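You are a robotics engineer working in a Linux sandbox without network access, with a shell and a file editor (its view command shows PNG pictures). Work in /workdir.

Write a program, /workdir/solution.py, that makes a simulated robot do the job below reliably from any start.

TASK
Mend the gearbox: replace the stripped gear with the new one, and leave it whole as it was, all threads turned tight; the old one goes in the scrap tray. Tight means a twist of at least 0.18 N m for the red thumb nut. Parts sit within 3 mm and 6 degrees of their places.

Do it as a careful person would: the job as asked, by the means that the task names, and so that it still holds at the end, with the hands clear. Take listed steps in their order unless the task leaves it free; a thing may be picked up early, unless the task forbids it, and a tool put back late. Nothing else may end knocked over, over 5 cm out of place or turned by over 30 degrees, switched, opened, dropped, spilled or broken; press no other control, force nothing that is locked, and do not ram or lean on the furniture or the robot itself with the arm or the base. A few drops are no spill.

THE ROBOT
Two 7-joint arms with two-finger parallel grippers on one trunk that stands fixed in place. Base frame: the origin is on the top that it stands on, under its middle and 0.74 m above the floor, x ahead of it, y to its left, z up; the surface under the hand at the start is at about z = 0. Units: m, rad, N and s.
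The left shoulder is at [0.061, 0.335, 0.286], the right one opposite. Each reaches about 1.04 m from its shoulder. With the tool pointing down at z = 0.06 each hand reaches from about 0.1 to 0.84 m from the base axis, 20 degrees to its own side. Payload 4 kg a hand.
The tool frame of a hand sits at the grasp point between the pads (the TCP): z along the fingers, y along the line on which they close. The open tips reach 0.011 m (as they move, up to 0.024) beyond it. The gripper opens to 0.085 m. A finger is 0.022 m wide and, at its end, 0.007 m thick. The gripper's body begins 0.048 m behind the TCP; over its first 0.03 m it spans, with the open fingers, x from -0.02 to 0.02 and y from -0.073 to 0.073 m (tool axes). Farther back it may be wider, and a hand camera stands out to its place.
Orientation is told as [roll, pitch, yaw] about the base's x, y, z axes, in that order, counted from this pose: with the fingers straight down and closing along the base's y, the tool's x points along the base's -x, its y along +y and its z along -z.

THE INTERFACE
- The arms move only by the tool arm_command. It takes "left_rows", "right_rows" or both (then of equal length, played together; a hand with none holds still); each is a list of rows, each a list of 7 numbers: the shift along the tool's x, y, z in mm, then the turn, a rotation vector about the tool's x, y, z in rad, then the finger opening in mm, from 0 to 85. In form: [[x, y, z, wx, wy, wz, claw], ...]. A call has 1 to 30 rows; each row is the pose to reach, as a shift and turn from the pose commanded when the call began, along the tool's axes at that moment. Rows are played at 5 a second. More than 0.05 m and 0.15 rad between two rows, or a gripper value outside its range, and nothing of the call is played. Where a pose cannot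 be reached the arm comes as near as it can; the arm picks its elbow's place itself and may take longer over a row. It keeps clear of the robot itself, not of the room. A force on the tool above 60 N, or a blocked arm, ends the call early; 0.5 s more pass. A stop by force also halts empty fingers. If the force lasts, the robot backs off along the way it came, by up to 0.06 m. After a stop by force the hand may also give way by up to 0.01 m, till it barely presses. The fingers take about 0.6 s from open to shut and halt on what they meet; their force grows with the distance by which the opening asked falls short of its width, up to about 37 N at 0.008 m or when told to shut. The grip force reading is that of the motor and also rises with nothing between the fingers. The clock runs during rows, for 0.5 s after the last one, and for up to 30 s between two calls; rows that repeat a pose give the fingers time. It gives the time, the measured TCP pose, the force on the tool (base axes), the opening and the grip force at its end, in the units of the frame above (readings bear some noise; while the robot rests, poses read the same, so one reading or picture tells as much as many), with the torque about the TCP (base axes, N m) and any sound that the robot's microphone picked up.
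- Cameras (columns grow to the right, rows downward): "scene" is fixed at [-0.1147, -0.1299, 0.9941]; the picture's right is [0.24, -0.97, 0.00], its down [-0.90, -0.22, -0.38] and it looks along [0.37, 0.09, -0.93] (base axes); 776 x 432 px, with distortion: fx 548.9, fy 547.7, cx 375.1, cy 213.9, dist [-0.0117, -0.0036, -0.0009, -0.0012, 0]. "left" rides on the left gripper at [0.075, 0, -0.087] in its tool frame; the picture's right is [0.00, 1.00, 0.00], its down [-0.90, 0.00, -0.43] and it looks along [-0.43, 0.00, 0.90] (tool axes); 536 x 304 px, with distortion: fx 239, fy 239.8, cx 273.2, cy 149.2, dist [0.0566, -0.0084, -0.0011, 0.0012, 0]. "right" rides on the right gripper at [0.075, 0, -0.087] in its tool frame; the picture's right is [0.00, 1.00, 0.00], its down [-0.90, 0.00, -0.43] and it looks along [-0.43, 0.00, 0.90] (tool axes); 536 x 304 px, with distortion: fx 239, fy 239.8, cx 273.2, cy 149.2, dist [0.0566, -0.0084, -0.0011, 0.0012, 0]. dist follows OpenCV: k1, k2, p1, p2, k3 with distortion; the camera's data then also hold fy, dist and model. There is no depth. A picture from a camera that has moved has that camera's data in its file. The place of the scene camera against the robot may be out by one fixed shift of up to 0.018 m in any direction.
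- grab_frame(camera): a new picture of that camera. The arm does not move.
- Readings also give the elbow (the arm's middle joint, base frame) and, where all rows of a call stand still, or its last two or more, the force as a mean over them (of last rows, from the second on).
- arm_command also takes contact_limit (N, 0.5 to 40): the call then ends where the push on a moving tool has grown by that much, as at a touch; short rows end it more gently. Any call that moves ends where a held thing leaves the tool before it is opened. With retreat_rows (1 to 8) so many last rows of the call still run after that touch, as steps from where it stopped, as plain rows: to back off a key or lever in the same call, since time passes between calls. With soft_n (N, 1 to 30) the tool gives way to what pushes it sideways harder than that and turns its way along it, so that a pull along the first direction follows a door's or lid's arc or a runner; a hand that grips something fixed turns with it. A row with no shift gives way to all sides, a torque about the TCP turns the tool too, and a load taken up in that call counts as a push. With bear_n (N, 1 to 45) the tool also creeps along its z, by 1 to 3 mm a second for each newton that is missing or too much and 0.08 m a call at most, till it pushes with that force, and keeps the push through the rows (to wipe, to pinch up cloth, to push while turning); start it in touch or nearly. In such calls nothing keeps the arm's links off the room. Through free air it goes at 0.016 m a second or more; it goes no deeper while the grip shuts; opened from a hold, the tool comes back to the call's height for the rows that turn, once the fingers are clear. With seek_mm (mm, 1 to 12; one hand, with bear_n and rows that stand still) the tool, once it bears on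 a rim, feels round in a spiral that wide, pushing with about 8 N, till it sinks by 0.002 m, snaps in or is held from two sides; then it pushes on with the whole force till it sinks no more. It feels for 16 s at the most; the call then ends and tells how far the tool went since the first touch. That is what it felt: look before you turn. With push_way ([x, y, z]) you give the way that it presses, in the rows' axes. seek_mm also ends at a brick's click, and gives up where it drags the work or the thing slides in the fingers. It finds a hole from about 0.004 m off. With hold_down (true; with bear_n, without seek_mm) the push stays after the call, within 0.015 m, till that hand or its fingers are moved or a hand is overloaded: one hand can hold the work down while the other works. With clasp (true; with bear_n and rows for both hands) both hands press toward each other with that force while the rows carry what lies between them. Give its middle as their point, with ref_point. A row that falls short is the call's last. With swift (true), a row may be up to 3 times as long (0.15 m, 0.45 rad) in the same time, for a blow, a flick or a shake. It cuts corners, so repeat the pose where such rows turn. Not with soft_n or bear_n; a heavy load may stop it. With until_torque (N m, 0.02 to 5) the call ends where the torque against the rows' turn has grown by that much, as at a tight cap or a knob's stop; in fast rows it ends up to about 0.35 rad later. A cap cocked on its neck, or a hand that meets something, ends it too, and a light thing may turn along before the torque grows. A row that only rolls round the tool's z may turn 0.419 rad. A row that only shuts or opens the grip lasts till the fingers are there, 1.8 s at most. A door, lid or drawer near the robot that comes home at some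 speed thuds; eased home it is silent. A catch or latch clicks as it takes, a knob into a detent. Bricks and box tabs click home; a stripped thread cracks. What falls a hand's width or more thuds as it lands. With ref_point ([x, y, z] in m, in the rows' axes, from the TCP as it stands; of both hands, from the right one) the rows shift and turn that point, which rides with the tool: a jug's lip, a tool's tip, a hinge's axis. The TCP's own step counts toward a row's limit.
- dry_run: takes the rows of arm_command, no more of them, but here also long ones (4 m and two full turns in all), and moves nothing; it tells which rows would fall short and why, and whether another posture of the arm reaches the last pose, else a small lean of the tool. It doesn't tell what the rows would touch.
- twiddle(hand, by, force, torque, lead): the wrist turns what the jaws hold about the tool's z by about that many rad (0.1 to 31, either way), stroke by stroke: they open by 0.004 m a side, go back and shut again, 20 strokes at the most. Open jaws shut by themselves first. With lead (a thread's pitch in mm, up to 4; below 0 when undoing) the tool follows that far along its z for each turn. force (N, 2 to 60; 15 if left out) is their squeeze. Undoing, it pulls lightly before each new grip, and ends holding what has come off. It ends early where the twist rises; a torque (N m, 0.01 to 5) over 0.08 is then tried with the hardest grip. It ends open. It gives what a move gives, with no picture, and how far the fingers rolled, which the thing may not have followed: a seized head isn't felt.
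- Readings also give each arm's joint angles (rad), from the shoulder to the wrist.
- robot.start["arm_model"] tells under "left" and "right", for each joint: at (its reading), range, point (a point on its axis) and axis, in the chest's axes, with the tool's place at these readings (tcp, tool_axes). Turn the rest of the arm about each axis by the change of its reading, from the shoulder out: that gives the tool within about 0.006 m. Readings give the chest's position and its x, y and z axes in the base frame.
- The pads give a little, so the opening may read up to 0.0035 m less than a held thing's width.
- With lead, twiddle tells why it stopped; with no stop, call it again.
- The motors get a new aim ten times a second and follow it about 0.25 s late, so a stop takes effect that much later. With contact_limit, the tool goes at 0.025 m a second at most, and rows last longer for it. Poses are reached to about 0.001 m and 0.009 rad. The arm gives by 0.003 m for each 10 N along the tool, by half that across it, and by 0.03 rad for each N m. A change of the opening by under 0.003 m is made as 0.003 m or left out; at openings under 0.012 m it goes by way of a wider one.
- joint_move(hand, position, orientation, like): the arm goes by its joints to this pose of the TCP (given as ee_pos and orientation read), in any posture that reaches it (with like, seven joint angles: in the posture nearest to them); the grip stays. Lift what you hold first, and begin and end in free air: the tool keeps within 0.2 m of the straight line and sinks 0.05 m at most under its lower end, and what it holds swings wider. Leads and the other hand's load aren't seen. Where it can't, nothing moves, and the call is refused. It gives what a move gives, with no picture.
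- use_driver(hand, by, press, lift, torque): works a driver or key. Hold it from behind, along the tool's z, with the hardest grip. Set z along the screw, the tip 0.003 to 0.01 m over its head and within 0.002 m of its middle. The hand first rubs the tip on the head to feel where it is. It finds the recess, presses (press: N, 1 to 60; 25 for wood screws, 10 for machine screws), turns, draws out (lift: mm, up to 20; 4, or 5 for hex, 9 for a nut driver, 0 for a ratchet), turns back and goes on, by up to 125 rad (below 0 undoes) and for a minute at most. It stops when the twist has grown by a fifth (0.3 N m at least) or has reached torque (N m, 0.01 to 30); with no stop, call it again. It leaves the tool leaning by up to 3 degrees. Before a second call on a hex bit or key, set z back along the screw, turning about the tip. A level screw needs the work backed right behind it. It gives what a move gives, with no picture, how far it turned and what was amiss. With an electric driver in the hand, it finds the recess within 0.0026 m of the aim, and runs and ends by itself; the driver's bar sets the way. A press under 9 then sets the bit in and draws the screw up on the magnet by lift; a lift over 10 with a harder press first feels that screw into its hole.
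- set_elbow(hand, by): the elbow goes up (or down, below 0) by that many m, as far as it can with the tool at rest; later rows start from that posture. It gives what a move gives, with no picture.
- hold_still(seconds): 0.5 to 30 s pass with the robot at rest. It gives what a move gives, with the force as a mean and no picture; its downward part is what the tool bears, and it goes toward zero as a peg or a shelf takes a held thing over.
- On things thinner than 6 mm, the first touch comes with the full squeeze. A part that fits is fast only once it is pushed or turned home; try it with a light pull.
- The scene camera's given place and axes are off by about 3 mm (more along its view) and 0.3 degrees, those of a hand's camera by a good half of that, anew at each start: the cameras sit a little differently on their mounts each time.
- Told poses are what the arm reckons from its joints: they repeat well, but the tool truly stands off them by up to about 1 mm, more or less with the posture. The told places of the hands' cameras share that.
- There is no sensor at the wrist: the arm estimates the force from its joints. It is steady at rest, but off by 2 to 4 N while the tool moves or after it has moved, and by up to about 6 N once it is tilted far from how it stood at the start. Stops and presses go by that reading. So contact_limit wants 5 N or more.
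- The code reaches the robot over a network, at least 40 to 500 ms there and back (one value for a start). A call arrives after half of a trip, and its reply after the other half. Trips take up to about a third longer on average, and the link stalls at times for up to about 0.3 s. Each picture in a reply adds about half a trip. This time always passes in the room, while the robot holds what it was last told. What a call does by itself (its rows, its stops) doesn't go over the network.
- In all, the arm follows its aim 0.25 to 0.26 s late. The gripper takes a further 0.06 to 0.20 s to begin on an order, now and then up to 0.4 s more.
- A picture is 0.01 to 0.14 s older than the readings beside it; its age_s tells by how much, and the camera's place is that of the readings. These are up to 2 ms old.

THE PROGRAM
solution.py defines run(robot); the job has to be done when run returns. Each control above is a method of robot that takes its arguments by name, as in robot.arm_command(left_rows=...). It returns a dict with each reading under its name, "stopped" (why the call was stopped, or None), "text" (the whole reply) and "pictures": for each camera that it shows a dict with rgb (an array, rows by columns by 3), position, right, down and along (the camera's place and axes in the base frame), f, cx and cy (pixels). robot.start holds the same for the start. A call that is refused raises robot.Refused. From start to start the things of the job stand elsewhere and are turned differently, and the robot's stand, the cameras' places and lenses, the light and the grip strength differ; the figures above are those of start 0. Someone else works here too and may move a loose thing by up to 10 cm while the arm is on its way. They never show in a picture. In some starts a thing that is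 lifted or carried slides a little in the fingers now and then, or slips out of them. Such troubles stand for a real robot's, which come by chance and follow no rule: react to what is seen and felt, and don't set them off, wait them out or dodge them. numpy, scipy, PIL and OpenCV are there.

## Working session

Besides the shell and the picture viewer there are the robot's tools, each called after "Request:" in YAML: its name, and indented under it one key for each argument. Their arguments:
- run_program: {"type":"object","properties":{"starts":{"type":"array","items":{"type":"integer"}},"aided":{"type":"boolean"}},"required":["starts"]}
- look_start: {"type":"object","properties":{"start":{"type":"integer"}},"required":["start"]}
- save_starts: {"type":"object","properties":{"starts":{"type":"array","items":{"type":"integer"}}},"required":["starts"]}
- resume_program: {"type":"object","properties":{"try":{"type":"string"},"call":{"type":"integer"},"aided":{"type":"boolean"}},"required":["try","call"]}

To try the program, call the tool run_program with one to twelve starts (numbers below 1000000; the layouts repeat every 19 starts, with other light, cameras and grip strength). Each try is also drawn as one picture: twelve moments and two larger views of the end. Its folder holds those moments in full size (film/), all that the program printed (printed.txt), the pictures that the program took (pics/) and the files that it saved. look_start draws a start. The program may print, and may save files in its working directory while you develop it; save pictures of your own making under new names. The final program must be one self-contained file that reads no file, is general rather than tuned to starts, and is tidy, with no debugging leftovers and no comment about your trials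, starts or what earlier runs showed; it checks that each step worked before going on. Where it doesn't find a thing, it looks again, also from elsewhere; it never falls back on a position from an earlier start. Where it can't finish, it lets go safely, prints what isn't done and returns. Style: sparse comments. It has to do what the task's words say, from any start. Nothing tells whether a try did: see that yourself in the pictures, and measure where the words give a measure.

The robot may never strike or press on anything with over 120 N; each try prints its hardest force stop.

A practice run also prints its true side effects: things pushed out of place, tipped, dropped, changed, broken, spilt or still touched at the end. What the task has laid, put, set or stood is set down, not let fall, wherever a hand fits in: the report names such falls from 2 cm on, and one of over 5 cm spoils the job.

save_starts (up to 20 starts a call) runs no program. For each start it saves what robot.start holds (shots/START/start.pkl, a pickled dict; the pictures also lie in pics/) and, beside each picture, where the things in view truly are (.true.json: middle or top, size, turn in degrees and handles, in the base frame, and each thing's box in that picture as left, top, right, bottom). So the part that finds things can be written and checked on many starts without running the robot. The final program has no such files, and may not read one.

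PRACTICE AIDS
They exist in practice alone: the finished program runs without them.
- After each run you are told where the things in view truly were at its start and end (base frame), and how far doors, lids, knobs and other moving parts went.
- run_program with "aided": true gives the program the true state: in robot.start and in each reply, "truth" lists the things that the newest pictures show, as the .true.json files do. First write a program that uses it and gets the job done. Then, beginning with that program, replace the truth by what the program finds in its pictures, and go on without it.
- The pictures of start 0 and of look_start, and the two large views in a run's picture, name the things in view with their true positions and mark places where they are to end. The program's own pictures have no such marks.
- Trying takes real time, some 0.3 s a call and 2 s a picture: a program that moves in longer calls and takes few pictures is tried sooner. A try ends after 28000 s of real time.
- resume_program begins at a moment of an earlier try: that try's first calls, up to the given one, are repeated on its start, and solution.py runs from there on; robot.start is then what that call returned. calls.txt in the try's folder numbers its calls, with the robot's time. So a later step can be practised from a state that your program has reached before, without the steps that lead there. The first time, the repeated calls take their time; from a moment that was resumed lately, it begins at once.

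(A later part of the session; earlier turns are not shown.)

```bash
cd /workdir; ls; ls dev; wc -l dev/p?.py dev_bak2/p?.py; cat dev/mk.sh; cat dev/p1.py
```

```text
__pycache__
dev
dev_bak1
dev_bak2
pics
runs
shots
solution.py
start0
base.py
c.sh
crop.py
data.py
drop.py
e1.py
e10.py
e11.py
e12.py
e13.py
e14.py
e15.py
e2.py
e3.py
e4.py
e5.py
e6.py
e7.py
e8.py
e9.py
ed.py
h.sh
m1.py
m2.py
meas.py
mk.sh
mock.py
mont.py
p1.py
p2.py
p3.py
pic.py
prog.py
s.sh
stat.py
t1.py
t10.py
t11.py
t2.py
t3.py
t4.py
t5.py
t6.py
t7.py
t8.py
t9.py
tight.py
vis.py
wrap.py
   365 dev/p1.py
   259 dev/p2.py
   794 dev/p3.py
   288 dev_bak2/p1.py
   245 dev_bak2/p2.py
   605 dev_bak2/p3.py
  2556 total
#!/bin/bash
cd /workdir
cat dev/p1.py dev/p2.py dev/p3.py > dev/prog.py
if [ "$1" = final ]; then cp dev/prog.py solution.py; else cat dev/prog.py dev/wrap.py $1 > solution.py; fi
python3 -m py_compile solution.py && wc -l dev/prog.py
"""Mends the gearbox: nuts and cover off, stripped gear to the tray, new gear in, cover and nuts on.

A flat pose is (x, y, yaw); a hand pose is (x, y, yaw, z, tilt), the tilt being about the line on
which the fingers close; a free pose is a part's middle and a rotation vector. Units: m, rad, N.
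"""
import math
from collections import namedtuple
from functools import cached_property

import cv2
import numpy as np
from scipy.optimize import least_squares
from scipy.spatial.transform import Rotation

PI = math.pi

# Sizes of the parts.
STUD = 0.068            # from the middle of the gearbox to each stud
IDLER = 0.0105          # from the middle of the gearbox to the pin of the stripped gear
NUT_SEAT, COVER_SEAT, GEAR_SEAT = 0.043, 0.012, 0.014
NUT_HEIGHT, COVER_HEIGHT, GEAR_HEIGHT = 0.015, 0.031, 0.020
PIN_TOP, TRAY_FLOOR = 0.0365, 0.004
LEAFLET_WIDTH, LEAFLET_HEIGHT, LEAFLET_LEAN, LEAFLET_DEPTH = 0.42, 0.265, 0.135, 0.195
PITCH, THREAD_TURNS = 0.001, 6

TIP = 0.024             # fingertips beyond the TCP
WRIST = 0.31            # wrist behind the TCP


class Mishap(Exception):
    """A step went wrong and can be tried again."""


class Trouble(Exception):
    """The job cannot go on."""


def heading(yaw):
    return np.array([math.cos(yaw), math.sin(yaw)])


def bearing(vector):
    return math.atan2(vector[1], vector[0])


def wrap(angle, period=2 * PI):
    return (angle + period / 2) % period - period / 2


def placed(points, poses):
    """Points (m, 3) of a thing at each of n flat poses, as (n, m, 3)."""
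    poses = np.atleast_2d(poses)
    cos, sin = np.cos(poses[:, 2:3]), np.sin(poses[:, 2:3])
    x = poses[:, 0:1] + cos * points[..., 0] - sin * points[..., 1]
    y = poses[:, 1:2] + sin * points[..., 0] + cos * points[..., 1]
    return np.stack([x, y, np.broadcast_to(points[..., 2], x.shape)], axis=-1)


def posed(points, poses):
    """Points (m, 3) of a thing at each of n free poses, as (n, m, 3)."""
    poses = np.atleast_2d(poses)
    turned = Rotation.from_rotvec(poses[:, 3:]).as_matrix().reshape(-1, 3) @ points.T
    return turned.reshape(len(poses), 3, -1).transpose(0, 2, 1) + poses[:, None, :3]


def tilted(points, tilt):
    cos, sin = np.cos(tilt), np.sin(tilt)
    x, y, z = np.moveaxis(points, -1, 0)
    return np.stack(np.broadcast_arrays(cos * x + sin * z, y, cos * z - sin * x), axis=-1)


def grid(*axes):
    return np.stack(np.meshgrid(*axes, indexing='ij'), axis=-1).reshape(-1, len(axes))


def ramp(value, low, high):
    return np.clip((value - low) / (high - low), 0, 1)


# ---------------------------------------------------------------- seeing

class View:
    """A picture, its camera (corrected by the mount's error) and maps of what its pixels are like."""

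    def __init__(self, picture, mount=np.zeros(6), tint=None):
        self.picture, self.tint = picture, tint
        told = np.array([picture['right'], picture['down'], picture['along']])
        self.axes = Rotation.from_rotvec(mount[3:]).as_matrix() @ told
        self.eye = np.array(picture['position']) + mount[:3] @ told
        self.mask = np.zeros(picture['rgb'].shape[:2], np.float32)

    def project(self, points):
        p = self.picture
        k1, k2, p1, p2, k3 = p['dist']
        local = ((points - self.eye) @ self.axes.T).astype(np.float32)
        depth = np.maximum(local[..., 2], 0.005)
        x, y = np.clip(local[..., 0] / depth, -1.4, 1.4), np.clip(local[..., 1] / depth, -1, 1)
        r2 = x * x + y * y
        gain = 1 + r2 * (k1 + r2 * (k2 + r2 * k3))
        u = x * gain + 2 * p1 * x * y + p2 * (r2 + 2 * x * x)
        v = y * gain + 2 * p2 * x * y + p1 * (r2 + 2 * y * y)
        return (u * p['f'] + p['cx']).astype(np.float32), (v * p['fy'] + p['cy']).astype(np.float32)

    def sample(self, feature, points):
        """The feature at points (n, m, 3); NaN outside the picture and where it is masked."""
        return cv2.remap((getattr(self, feature).T + self.mask.T).T, *self.project(points), cv2.INTER_LINEAR,
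                         borderMode=cv2.BORDER_CONSTANT, borderValue=(math.nan,) * 4)

    def mask_out(self, points):
        ahead = points[(points - self.eye) @ self.axes[2] > 0.01]
        if len(ahead):
            pixels = np.stack(self.project(ahead), axis=-1).round().astype(np.int32)
            cv2.fillConvexPoly(self.mask, cv2.convexHull(pixels), math.nan)

    @cached_property
    def rgb(self):
        return cv2.GaussianBlur(self.picture['rgb'].astype(np.float32), (0, 0), 0.7) + 8

    @cached_property
    def light(self):
        return np.log(self.rgb.mean(axis=2))

    @cached_property
    def dark(self):
        return -self.light

    @cached_property
    def hue(self):
        """Log ratios of red to green and of blue to green, less those of the table if known."""
        ratios = np.log(self.rgb[..., [0, 2]] / self.rgb[..., 1:2])
        return ratios if self.tint is None else (ratios - self.tint).astype(np.float32)

    @cached_property
    def cool(self):
        return cv2.GaussianBlur(self.hue[..., 1] - self.hue[..., 0], (0, 0), 1.0)

    @cached_property
    def red(self):
        excess = (self.rgb[..., 0] - 1.35 * self.rgb[..., 1]) / (0.6 * math.exp(np.median(self.light)))
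        return np.sqrt(np.clip(excess, 0, 1.5))

    @cached_property
    def brown(self):
        return ramp(self.hue[..., 0], 0.08, 0.3) * (1 - ramp(self.hue[..., 0], 0.7, 0.9))

    @cached_property
    def blue(self):
        return ramp(self.cool, 0.25, 0.65)

    @cached_property
    def green(self):
        return ramp(-cv2.GaussianBlur(self.hue[..., 0], (0, 0), 1.0), 0.0, 0.07) * (1 - ramp(self.cool, 0.3, 0.45))

    @cached_property
    def yellow(self):
        return ramp(-self.hue[..., 1], 0.2, 0.55) * (1 - ramp(self.hue[..., 0], 0.25, 0.4))

    @cached_property
    def pale(self):
        bright = ramp(self.light - np.median(self.light), -0.9, -0.6)
        return (ramp(self.cool, 0.02, 0.17) * (1 - ramp(self.cool, 0.3, 0.45)) * bright).astype(np.float32)

    @cached_property
    def table(self):
        return 1 - ramp(np.linalg.norm(cv2.GaussianBlur(self.hue, (0, 0), 1.2), axis=2), 0.05, 0.12)


def circle(radius, z, x=0.0, count=20):
    """An outline: its points and their outward normals."""
    turn = np.linspace(0, 2 * PI, count, endpoint=False)
    normals = np.stack([np.cos(turn), np.sin(turn), 0 * turn], axis=1)
    return normals * radius + [x, 0, z], normals


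def line(start, end, normal, count):
    return np.linspace(start, end, count), np.tile(np.array(normal, float), (count, 1))


def joined(*outlines):
    return tuple(np.concatenate(part) for part in zip(*outlines))


def rectangle(length, width, z, x=0.0, count=6):
    a, b = length / 2, width / 2
    return joined(*[line([x - 0.85 * a, s * b, z], [x + 0.85 * a, s * b, z], [0, s, 0], count) for s in (-1, 1)],
                  *[line([x + s * a, -0.85 * b, z], [x + s * a, 0.85 * b, z], [s, 0, 0], count) for s in (-1, 1)])


def edge(feature, weight, outline):
    """A cue: more of the feature inside the outline than outside it."""
    return feature, weight, *outline


def patch(feature, weight, outline):
    """A cue: the feature at the points themselves."""
    return feature, weight, outline[0], None


def nut_shape(z):
    return [edge('red', 1.6, joined(circle(0.0129, z + NUT_HEIGHT, count=28), circle(0.0129, z, count=28))),
            edge('red', -1.0, circle(0.0034, z + NUT_HEIGHT, count=16))]


def gear_shape(z):
    return [edge('pale', 0.6, circle(0.016, z + 0.007)), patch('pale', 0.3, circle(0.011, z + 0.008)),
            patch('table', 0.3, circle(0.028, 0, count=12)), edge('dark', 0.8, circle(0.003, z + GEAR_HEIGHT, count=12))]


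def bore_shape(z):
    return [edge('dark', 1.5, circle(0.003, z + GEAR_HEIGHT, count=16))]


def old_gear_shape(z):
    return [edge('brown', 0.6, circle(0.0165, z + 0.007)), patch('brown', 0.6, circle(0.0115, z + 0.008)),
            edge('dark', 0.5, circle(0.003, z + GEAR_HEIGHT, count=12))]


def cover_shape(z):
    top = z + COVER_HEIGHT
    ears = [joined(line([s * 0.079, -0.009, top], [s * 0.079, 0.009, top], [s, 0, 0], 12),
                   *[line([s * 0.061, t * 0.013, top], [s * 0.076, t * 0.013, top], [0, t, 0], 5) for t in (-1, 1)])
            for s in (-1, 1)]
    holes = joined(*[circle(0.0038, top, s * STUD, 12) for s in (-1, 1)])
    sides = joined(*[line([-0.05, s * 0.0275, top], [0.05, s * 0.0275, top], [0, s, 0], 10) for s in (-1, 1)])
    return [edge('dark', 1.2, joined(*ears)), edge('table', -0.5, sides),
            edge('cool', -1.0, holes), edge('dark', -0.3, holes)]


def box_shape():
    nuts = joined(*[circle(0.009, NUT_SEAT + NUT_HEIGHT, s * STUD, 8) for s in (-1, 1)])
    return [patch('red', 0.5, nuts), edge('blue', 0.6, rectangle(0.194, 0.078, 0.003))]


def tray_shape():
    return [edge('yellow', 0.6, rectangle(0.11, 0.09, 0.022, count=8)),
            patch('yellow', -0.8, rectangle(0.128, 0.108, 0.016)),
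            patch('yellow', 0.5, rectangle(0.08, 0.06, 0.016, count=3))]


def leaflet_shape():
    """The leaning board; its pose is the middle of its foot, with x pointing to its back."""
    half = LEAFLET_WIDTH / 2
    foot = line([0, -half, 0], [0, half, 0], [-1, 0, 0], 20)
    sides = joined(*[line([0, s * half, 0], [0.7 * LEAFLET_LEAN, s * half, 0.7 * LEAFLET_HEIGHT], [0, s, 0], 10)
                     for s in (-1, 1)])
    face = joined(*[line([k * LEAFLET_LEAN, -0.9 * half, k * LEAFLET_HEIGHT],
                         [k * LEAFLET_LEAN, 0.9 * half, k * LEAFLET_HEIGHT], [0, 0, 0], 8) for k in (0.1, 0.4)])
    return [edge('table', -1.0, joined(foot, sides)), edge('pale', 1.0, joined(foot, sides)), patch('pale', 0.4, face)]


def rim(outline, rise):
    """The outline as an edge of a solid, its normals leaning up or down."""
    return outline[0], (outline[1] + [0, 0, rise]) / math.sqrt(2)


def wheel_form(feature, radius, face):
    """A nut or gear about its middle, as it shows in any attitude: a disc with its flat face at z = face, and a hub."""
    side = math.copysign(1, face)
    rims = joined(rim(circle(radius, face, count=16), side), rim(circle(radius, -0.002, count=16), -side),
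                  rim(circle(0.0072, -face, count=12), -side))
    inside = joined(circle(0.7 * radius, face / 2, count=8), circle(0.005, -face / 2, count=4))
    bores = joined(circle(0.003, face, count=8), circle(0.003, -face, count=8))
    return [edge(feature, 1.6, rims), patch(feature, 0.3, inside), edge('dark', 0.8, bores)]


def cover_form():
    """The cover about its middle, as it shows in any attitude."""
    top = COVER_HEIGHT / 2
    plate, mouth = rim(rectangle(0.116, 0.055, top, count=5), 1), rim(rectangle(0.116, 0.055, -top, count=5), -1)
    ears = joined(*[line([s * 0.079, -0.009, top], [s * 0.079, 0.009, top], [s, 0, 0], 4) for s in (-1, 1)],
                  *[line([s * 0.062, t * 0.013, top], [s * 0.076, t * 0.013, top], [0, t, 0], 3)
                    for s in (-1, 1) for t in (-1, 1)])
    underneath = ears[0] - [0, 0, 0.003], ears[1]
    return [edge('green', 1.0, joined(plate, mouth)), edge('dark', 1.4, joined(rim(ears, 1), rim(underneath, -1))),
            edge('dark', 0.8, mouth), patch('green', 0.2, line([-0.05, 0, top], [0.05, 0, top], [0, 0, 0], 6))]


def likeness(view, shape, poses, step, put=placed):
    """How well the shape shows at each pose, with edges taken as blurred by about step."""
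    blur = max(step, 1.2 * np.linalg.norm(view.eye - [*poses[:, :2].mean(axis=0), shape[0][2][0, 2]]) / view.picture['f'])
    total = 0.0
    for feature, weight, points, normals in shape:
        if normals is None:
            value = view.sample(feature, put(points, poses))
        else:
            value = (view.sample(feature, put(points - blur * normals, poses))
                     - view.sample(feature, put(points + blur * normals, poses)))
        total = total + weight * np.clip(np.nan_to_num(value), -1, 1).mean(axis=1)
    return total


def fit(views, shape, guess, span, turn=0.0, step=0.002, grain=0.0001, allowed=None):
    """Coarse to fine search within span and turn of the guess. Gives the pose and its best view's score."""
    lever = max(np.linalg.norm(cue[2][:, :2], axis=1).max() for cue in shape)
    pose, reach = np.array(guess, float), np.array([*np.broadcast_to(span, 2), turn])
    while True:
        steps = np.array([step, step, step / lever])
        poses = pose + grid(*[np.arange(-n, n + 1) for n in np.ceil(reach / steps - 1e-6)]) * steps
        if allowed:
            poses = poses[allowed(poses)]
        if not len(poses):
            return pose, 0.0
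        scores = np.concatenate([[likeness(view, shape, part, step) for view in views]
                                 for part in np.array_split(poses, len(poses) // 5000 + 1)], axis=1)
        best = np.argmax((scores * abs(scores)).sum(axis=0))
        pose = poses[best]
        if step <= grain:
            return pose, scores[:, best].max()
        reach = np.minimum(reach, 1.5 * steps)
        step /= 3


def hunt(views, form, leans, middle, span, settle):
    """Seeks a part in any attitude, by random guesses that climb while the worse ones are dropped.

    settle brings free poses to rest and tells which are possible. Gives the free pose and its score.
    """
    def scored(poses):
        poses, possible = settle(poses)
        sights = sum(np.isfinite(view.sample('light', poses[:, None, :3]))[:, 0] for view in views)
        squares = sum(np.maximum(likeness(view, form, poses, step, posed), 0) ** 2 for view in views)
        return poses, possible * np.sqrt(squares / (sights + 0.5))

    def guesses(count):
        turns = Rotation.from_euler('ZX', np.column_stack([random.uniform(0, 2 * PI, count), random.choice(leans, count)]))
        return np.column_stack([middle[:2] + random.uniform(-1, 1, (count, 2)) * span,
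                                random.uniform(0, 0.07, count), turns.as_rotvec()])

    random = np.random.default_rng(0)
    lever = np.linalg.norm(form[0][2], axis=1).max()
    step = 0.002 + lever / 10
    poses, scores = joined(*[scored(guesses(4000)) for _ in range(12 if np.max(span) > 0.1 else 3)])
    for count in np.geomspace(400, 2, 18).astype(int):
        tries = 3000 // count
        poses = np.repeat(poses[np.argsort(-scores)[:count]], tries, axis=0)
        nudges = step * random.normal(size=poses.shape) * random.uniform(0, 1.3, (len(poses), 1))
        nudges[::tries] = 0
        turns = Rotation.from_rotvec(nudges[:, 3:] * 1.5 / lever) * Rotation.from_rotvec(poses[:, 3:])
        poses, scores = scored(np.column_stack([poses[:, :3] + nudges[:, :3], turns.as_rotvec()]))
        best = scores.reshape(count, tries).argmax(axis=1) + tries * np.arange(count)
        poses, scores, step = poses[best], scores[best], 0.89 * step
    return poses[np.argmax(scores)], scores.max()


def table_tint(views, outline, pose):
    hues = np.concatenate([View(view.picture).sample('hue', placed(outline[0], pose))[0] for view in views])
    return np.nanmedian(hues, axis=0)


def calibrate(sightings, places):
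    """Solves for the mount's error and the nuts' places from sightings (picture, nut number, place seen)."""
    top = NUT_SEAT + NUT_HEIGHT

    def misfit(unknown):
        mount, nuts = unknown[:6], unknown[6:].reshape(2, 2)
        pixels = [np.subtract(View(picture, mount).project(np.array([*nuts[k], top])),
                              View(picture).project(np.array([*seen, top]))) for picture, k, seen in sightings]
        return np.concatenate([np.ravel(pixels) / 0.3, mount[:3] / 0.002, mount[3:] / 0.003,
                               [(np.linalg.norm(nuts[0] - nuts[1]) - 2 * STUD) / 0.0005]])

    def slope(unknown):
        return np.stack([(misfit(unknown + d) - misfit(unknown - d)) / 4e-4 for d in 2e-4 * np.eye(10)], axis=1)

    result = least_squares(misfit, np.concatenate([np.zeros(6), np.ravel(places)]), slope, loss='soft_l1', max_nfev=30)
    return result.x[:6], result.x[6:].reshape(2, 2)
```

```bash
cd /workdir; cat dev/p2.py
```

```text
# ---------------------------------------------------------------- moving

def up(height):
    return np.array([0, 0, 0, height, 0])


def tool_axes(roll, pitch, yaw):
    return Rotation.from_euler('xyz', [roll, pitch, yaw]).as_matrix() @ np.diag([-1.0, 1.0, -1.0])


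class Arm:
    """One arm. Rows count from the commanded pose, so that pose is tracked here."""

    def __init__(self, robot, side):
        self.robot, self.side = robot, side
        self.sign = 1 if side == 'left' else -1
        self.shoulder = np.array([0.06, 0.335 * self.sign])
        self.yaw = self.tilt = 0.0
        self.read(robot.start)
        self.claw = min(self.width, 0.085)
        self.aim, self.axes, self.doubt = self.at, self.at_axes, 1.0

    @property
    def pose(self):
        return np.array([*self.aim[:2], self.yaw, self.aim[2], self.tilt])

    def read(self, reply):
        self.at = np.array(reply[self.side + '_ee_pos'])
        self.at_axes = tool_axes(*reply[self.side + '_orientation'])
        self.width = reply[self.side + '_gripper_width']

    def easy_yaw(self, xy):
        """The yaw at which the wrist is in the middle of its range."""
        offset = np.asarray(xy)[..., :2] - self.shoulder
        return np.arctan2(offset[..., 1], offset[..., 0]) + PI

    def reaches(self, poses):
        lean = WRIST * np.sin(poses[..., 4:5])
        wrist = poses[..., :2] + lean * np.stack([np.cos(poses[..., 2]), np.sin(poses[..., 2])], axis=-1)
        radius = np.linalg.norm(wrist - self.shoulder, axis=-1)
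        over_table = (wrist[..., 0] < 0.5) & (wrist[..., 1] < 0.33)
        return over_table & (radius > 0.255) & (radius < 0.7) & (abs(poses[..., 2] - self.easy_yaw(wrist)) < 2.45)

    def easiest(self, poses):
        """The same hand poses, with the yaw counted from the middle of the wrist's range."""
        easy = self.easy_yaw(poses)
        return np.column_stack([poses[:, :2], easy + wrap(poses[:, 2] - easy), poses[:, 3:]])

    def play(self, rows, gripping=False, **options):
        """Plays rows; tells whether they ran to their end. gripping: the hand is held by something fixed."""
        rows = np.array(rows, float)
        reply = self.robot.arm_command(**{self.side + '_rows': rows.tolist()}, **options)
        self.aim = self.aim + self.axes @ rows[-1, :3] / 1000
        self.axes = self.axes @ Rotation.from_rotvec(rows[-1, 3:6]).as_matrix()
        self.read(reply)
        short = not gripping and 'bear_n' not in options and np.linalg.norm(self.at - self.aim) > 0.005
        if reply['stopped'] or short or 'bear_n' in options:
            trust, self.doubt = 1.0, 4.0
        elif gripping:
            trust = 0.0
        else:
            trust = self.doubt / (self.doubt + 1)
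            self.doubt = trust + 0.06
        self.aim = self.aim + trust * (self.at - self.aim)
        error = Rotation.from_matrix(self.at_axes @ self.axes.T).as_rotvec()
        self.axes = Rotation.from_rotvec(trust * error).as_matrix() @ self.axes
        self.yaw += wrap(bearing(-self.axes[:, 0]) - self.yaw)
        return not (reply['stopped'] or short)

    def path(self, poses, step):
        path = [self.pose]
        for pose in poses:
            gap = pose - path[-1]
            count = math.ceil(max(1, np.linalg.norm(gap[[0, 1, 3]]) / step, np.linalg.norm(gap[[2, 4]]) / 0.13))
            path += list(np.linspace(path[-1], pose, count + 1)[1:])
        return path[1:]

    def rows(self, path):
        return [[*(self.axes.T @ (pose[[0, 1, 3]] - self.aim) * 1000),
                 *Rotation.from_matrix(self.axes.T @ tool_axes(0, pose[4], pose[2])).as_rotvec(), self.claw * 1000]
                for pose in path]

    def move(self, *poses, step=0.035, **options):
        path = self.path(poses, step)
        for first in range(0, len(path), 22):
            part = path[first:first + 22]
            done = self.play(self.rows(part), **options)
            self.tilt = part[-1][4] if done else round(math.asin(self.axes[2, 0]) / 0.065) * 0.065
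            if not done:
                return False
        return True

    def can_follow(self, poses):
        path = self.path(poses, 0.04)
        path = [path[i] for i in np.unique(np.linspace(0, len(path) - 1, 24).round().astype(int))]
        rows = np.array(self.rows(path), float).tolist()
        return 'short' not in self.robot.dry_run(**{self.side + '_rows': rows})['text']

    def height(self, z):
        return self.pose + up(z - self.aim[2])

    def drawn_back(self, distance):
        return self.pose + distance * np.array([*(math.sin(self.tilt) * heading(self.yaw)), 0, math.cos(self.tilt), 0])

    def grip(self, claw, gripping=False):
        self.claw = claw
        self.play([[0, 0, 0, 0, 0, 0, claw * 1000]] * 2, gripping)

    def roll(self, angle, rate=0.4, lead=0.0, about=(0.0, 0.0), **options):
        """Turns about the tool's z (above 0: clockwise from above) through the point about, following a thread."""
        count = math.ceil(abs(angle) / rate)
        rows = [[0, 0, 0, 0, 0, 0, self.claw * 1000]]
        for turn in np.linspace(0, angle, count + 1)[1:]:
            shift = np.array([*about, 0]) - Rotation.from_rotvec([0, 0, turn]).apply([*about, 0])
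            rows.append([*(shift[:2] * 1000), lead * 1000 * turn / (2 * PI), 0, 0, turn, self.claw * 1000])
        return self.play(rows, **options)

    def lower(self, z, past=0.0, limit=8):
        """Goes straight down to z, or up to past beyond it, until it touches; tells how far over z it ended."""
        goal, stopped_at = self.height(z - past), []
        while not self.move(goal, step=0.003, contact_limit=limit):
            stopped_at.append(self.at[2])
            if self.at[2] < z + 0.0015 or len(stopped_at) > 5 or (
                    len(stopped_at) > 1 and stopped_at[-2] - stopped_at[-1] < 0.001):
                break
        return self.at[2] - z

    def press(self, force, **options):
        self.play([[0, 0, 0, 0, 0, 0, self.claw * 1000]] * 3, bear_n=force, **options)

    def comes_up(self):
        """A light pull on what is gripped: tells whether it is loose, and eases off again if it is not."""
        before = self.at[2]
        self.play([[0, 0, -mm, 0, 0, 0, self.claw * 1000] for mm in (2.5, 5, 5)], gripping=True)
        if self.at[2] - before > 0.0025:
            return True
        self.play([[0, 0, 5, 0, 0, 0, self.claw * 1000]], gripping=True)
        return False

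    def swing(self, x, y, yaw, z):
        """Goes high over the table to a pose, with the elbow up."""
        inward = self.aim[:2] - self.shoulder
        inward *= min(1, 0.4 / np.linalg.norm(inward))
        self.move(self.height(max(self.aim[2], 0.33)), np.array([*(self.shoulder + inward), self.yaw, z, 0]))
        easy = self.easy_yaw([x, y])
        like = [self.sign * (PI - easy), 0.2, 0, 1.5, 0, 1.45, self.sign * (easy - yaw)]
        try:
            self.read(self.robot.joint_move(hand=self.side, position=[x, y, z], orientation=[0, 0, yaw],
                                            like=[float(q) for q in like]))
            self.aim, self.axes, self.doubt = self.at, self.at_axes, 1.0
            self.yaw = yaw + wrap(bearing(-self.axes[:, 0]) - yaw)
        except self.robot.Refused:
            self.move(np.array([x, y, yaw, z, 0]))
        if np.linalg.norm(self.at - [x, y, z]) > 0.03:
            raise Trouble(f'the {self.side} arm cannot get into position')


# ---------------------------------------------------------------- keeping clear

def slab(x0, x1, half_width, z, spacing=0.011):
    counts = [math.ceil(size / spacing) + 1 for size in (x1 - x0, 2 * half_width)]
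    return grid(np.linspace(x0, x1, counts[0]), np.linspace(-half_width, half_width, counts[1]), [z])


def hand_body(opening):
    """Points on the underside of the upright hand, from the TCP; the camera is on the -x side."""
    half = opening / 2
    return np.concatenate([
        slab(-0.011, 0.011, half + 0.008, -TIP), slab(-0.012, 0.012, half + 0.018, 0.006),
        slab(-0.019, 0.019, half + 0.034, 0.017, 0.014), slab(-0.02, 0.02, 0.064 + opening / 9, 0.04, 0.014),
        slab(-0.095, -0.05, 0.022, 0.066, 0.015), slab(0.045, 0.065, 0.02, 0.1, 0.02),
        slab(-0.085, -0.05, 0.047, 0.14, 0.025), circle(0.055, WRIST + 0.03, count=12)[0],
        *[circle(0.047, z, count=12)[0] for z in (0.078, 0.13, 0.18, 0.23, 0.28)]])


def block(pose, length, width, height, x=0.0):
    corners = grid([x - length / 2, x + length / 2], [-width / 2, width / 2], [0])[[0, 1, 3, 2]]
    return placed(corners, pose)[0, :, :2], height


def post(xy, radius, height):
    return circle(radius, 0)[0][:, :2] + xy[:2], height


def heap(points):
    return cv2.convexHull(points[:, :2].astype(np.float32))[:, 0], float(points[:, 2].max())


class Bench:
    """What stands on the table, as named lists of (outline, height)."""
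    CELL, CORNER, CELLS = 0.002, np.array([-0.25, -0.65]), (460, 580)
    MARGINS = (0.002, 0.005, 0.009, 0.014)

    def __init__(self):
        origin = np.zeros(3)
        self.blocks = {'robot': [post(origin, 0.046, 0.09), block(origin, 0.16, 0.056, 0.108),
                                 block(origin, 0.14, 0.05, 0.6, -0.04),
                                 *[post(np.array([0.06, y]), 0.05, 0.34) for y in (-0.331, 0.331)]]}

    def heights(self, margin, ignore):
        heights = np.zeros(self.CELLS, np.float32)
        blocks = [each for name, some in self.blocks.items() if name not in ignore for each in some]
        for outline, height in sorted(blocks, key=lambda each: each[1]):
            cv2.fillConvexPoly(heights, ((outline - self.CORNER) / self.CELL)[:, ::-1].round().astype(np.int32), height)
        size = 2 * round(margin / self.CELL) + 1
        return cv2.dilate(heights, cv2.getStructuringElement(cv2.MORPH_ELLIPSE, (size, size)))

    def floor(self, poses, body, margin, ignore=(), least=0.0):
        """The lowest height at each flat or hand pose at which the body keeps the margin and stays over least."""
        heights, floors = np.maximum(self.heights(margin, ignore), least), []
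        for some in np.array_split(poses, len(poses) // 1000 + 1):
            points = placed(tilted(body, some[:, 4:5]) if some.shape[1] == 5 else body, some)
            cell = ((points[..., :2] - self.CORNER) / self.CELL).round().astype(np.int32)
            under = heights[np.clip(cell[..., 0], 0, self.CELLS[0] - 1), np.clip(cell[..., 1], 0, self.CELLS[1] - 1)]
            floors.append((under - points[..., 2]).max(axis=1))
        return np.concatenate(floors)

    def room(self, poses, body, ignore=()):
        """The widest margin that the body keeps at each hand pose; 0 if it would touch."""
        return np.max([margin * (self.floor(poses, body, margin, ignore) <= poses[:, 3] + 1e-4)
                       for margin in self.MARGINS], axis=0)

    def route(self, arm, goal, body, ignore=()):
        """Hand poses from over the arm's pose to over the goal: low, yet above any loose thing."""
        start = arm.pose

        def legs(vias, count):
            share = np.linspace(0, 1, count)[None, :, None]
            vias = vias[:, None]
            return np.concatenate([start + (vias - start) * share, (vias + (goal - vias) * share)[:, 1:]], axis=1)

        def profile(paths):
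            flat = paths.reshape(-1, 5)
            ends = np.minimum(*[np.linalg.norm((flat - end) * [1, 1, 0.07, 0, 0.07], axis=1) for end in (start, goal)]) < 0.02
            need = np.empty(len(flat))
            for some, margin in (ends, 0.002), (~ends, 0.012):
                need[some] = self.floor(flat[some], body, margin, ignore, COVER_HEIGHT) + 0.008
            need = need.reshape(paths.shape[:2])
            need[:, 0], need[:, -1] = np.maximum(need[:, 0], start[3]), np.maximum(need[:, -1], goal[3])
            return np.minimum(np.maximum.accumulate(need, axis=1), np.maximum.accumulate(need[:, ::-1], axis=1)[:, ::-1])

        middle = (start + goal) / 2
        vias = middle[None]
        if np.linalg.norm(goal[:2] - start[:2]) > 0.015:
            others = grid(np.arange(0.05, 0.42, 0.035), np.arange(-0.3, 0.24, 0.035),
                          [start[2], middle[2], goal[2]], [0], np.unique([start[4], middle[4], goal[4]]))
            vias = np.concatenate([vias, others[arm.reaches(others)]])
        paths = legs(vias, 10)
        length = np.linalg.norm(np.diff(paths[..., :2], axis=1), axis=2).sum(axis=1)
        cost = length + 4 * profile(paths).mean(axis=1) + 0.5 * (~arm.reaches(paths)).sum(axis=1)
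        cost[0] -= 0.03
        via = vias[[np.argmin(cost)]]
        longest = max(np.linalg.norm((via[0] - end) * [1, 1, 0.16, 0, 0.16]) for end in (start, goal))
        path = legs(via, math.ceil(longest / 0.018) + 1)
        heights = np.pad(profile(path)[0], 1, 'edge')
        path[0, :, 3] = np.max([heights[:-2], heights[1:-1], heights[2:]], axis=0)
        return path[0]
```

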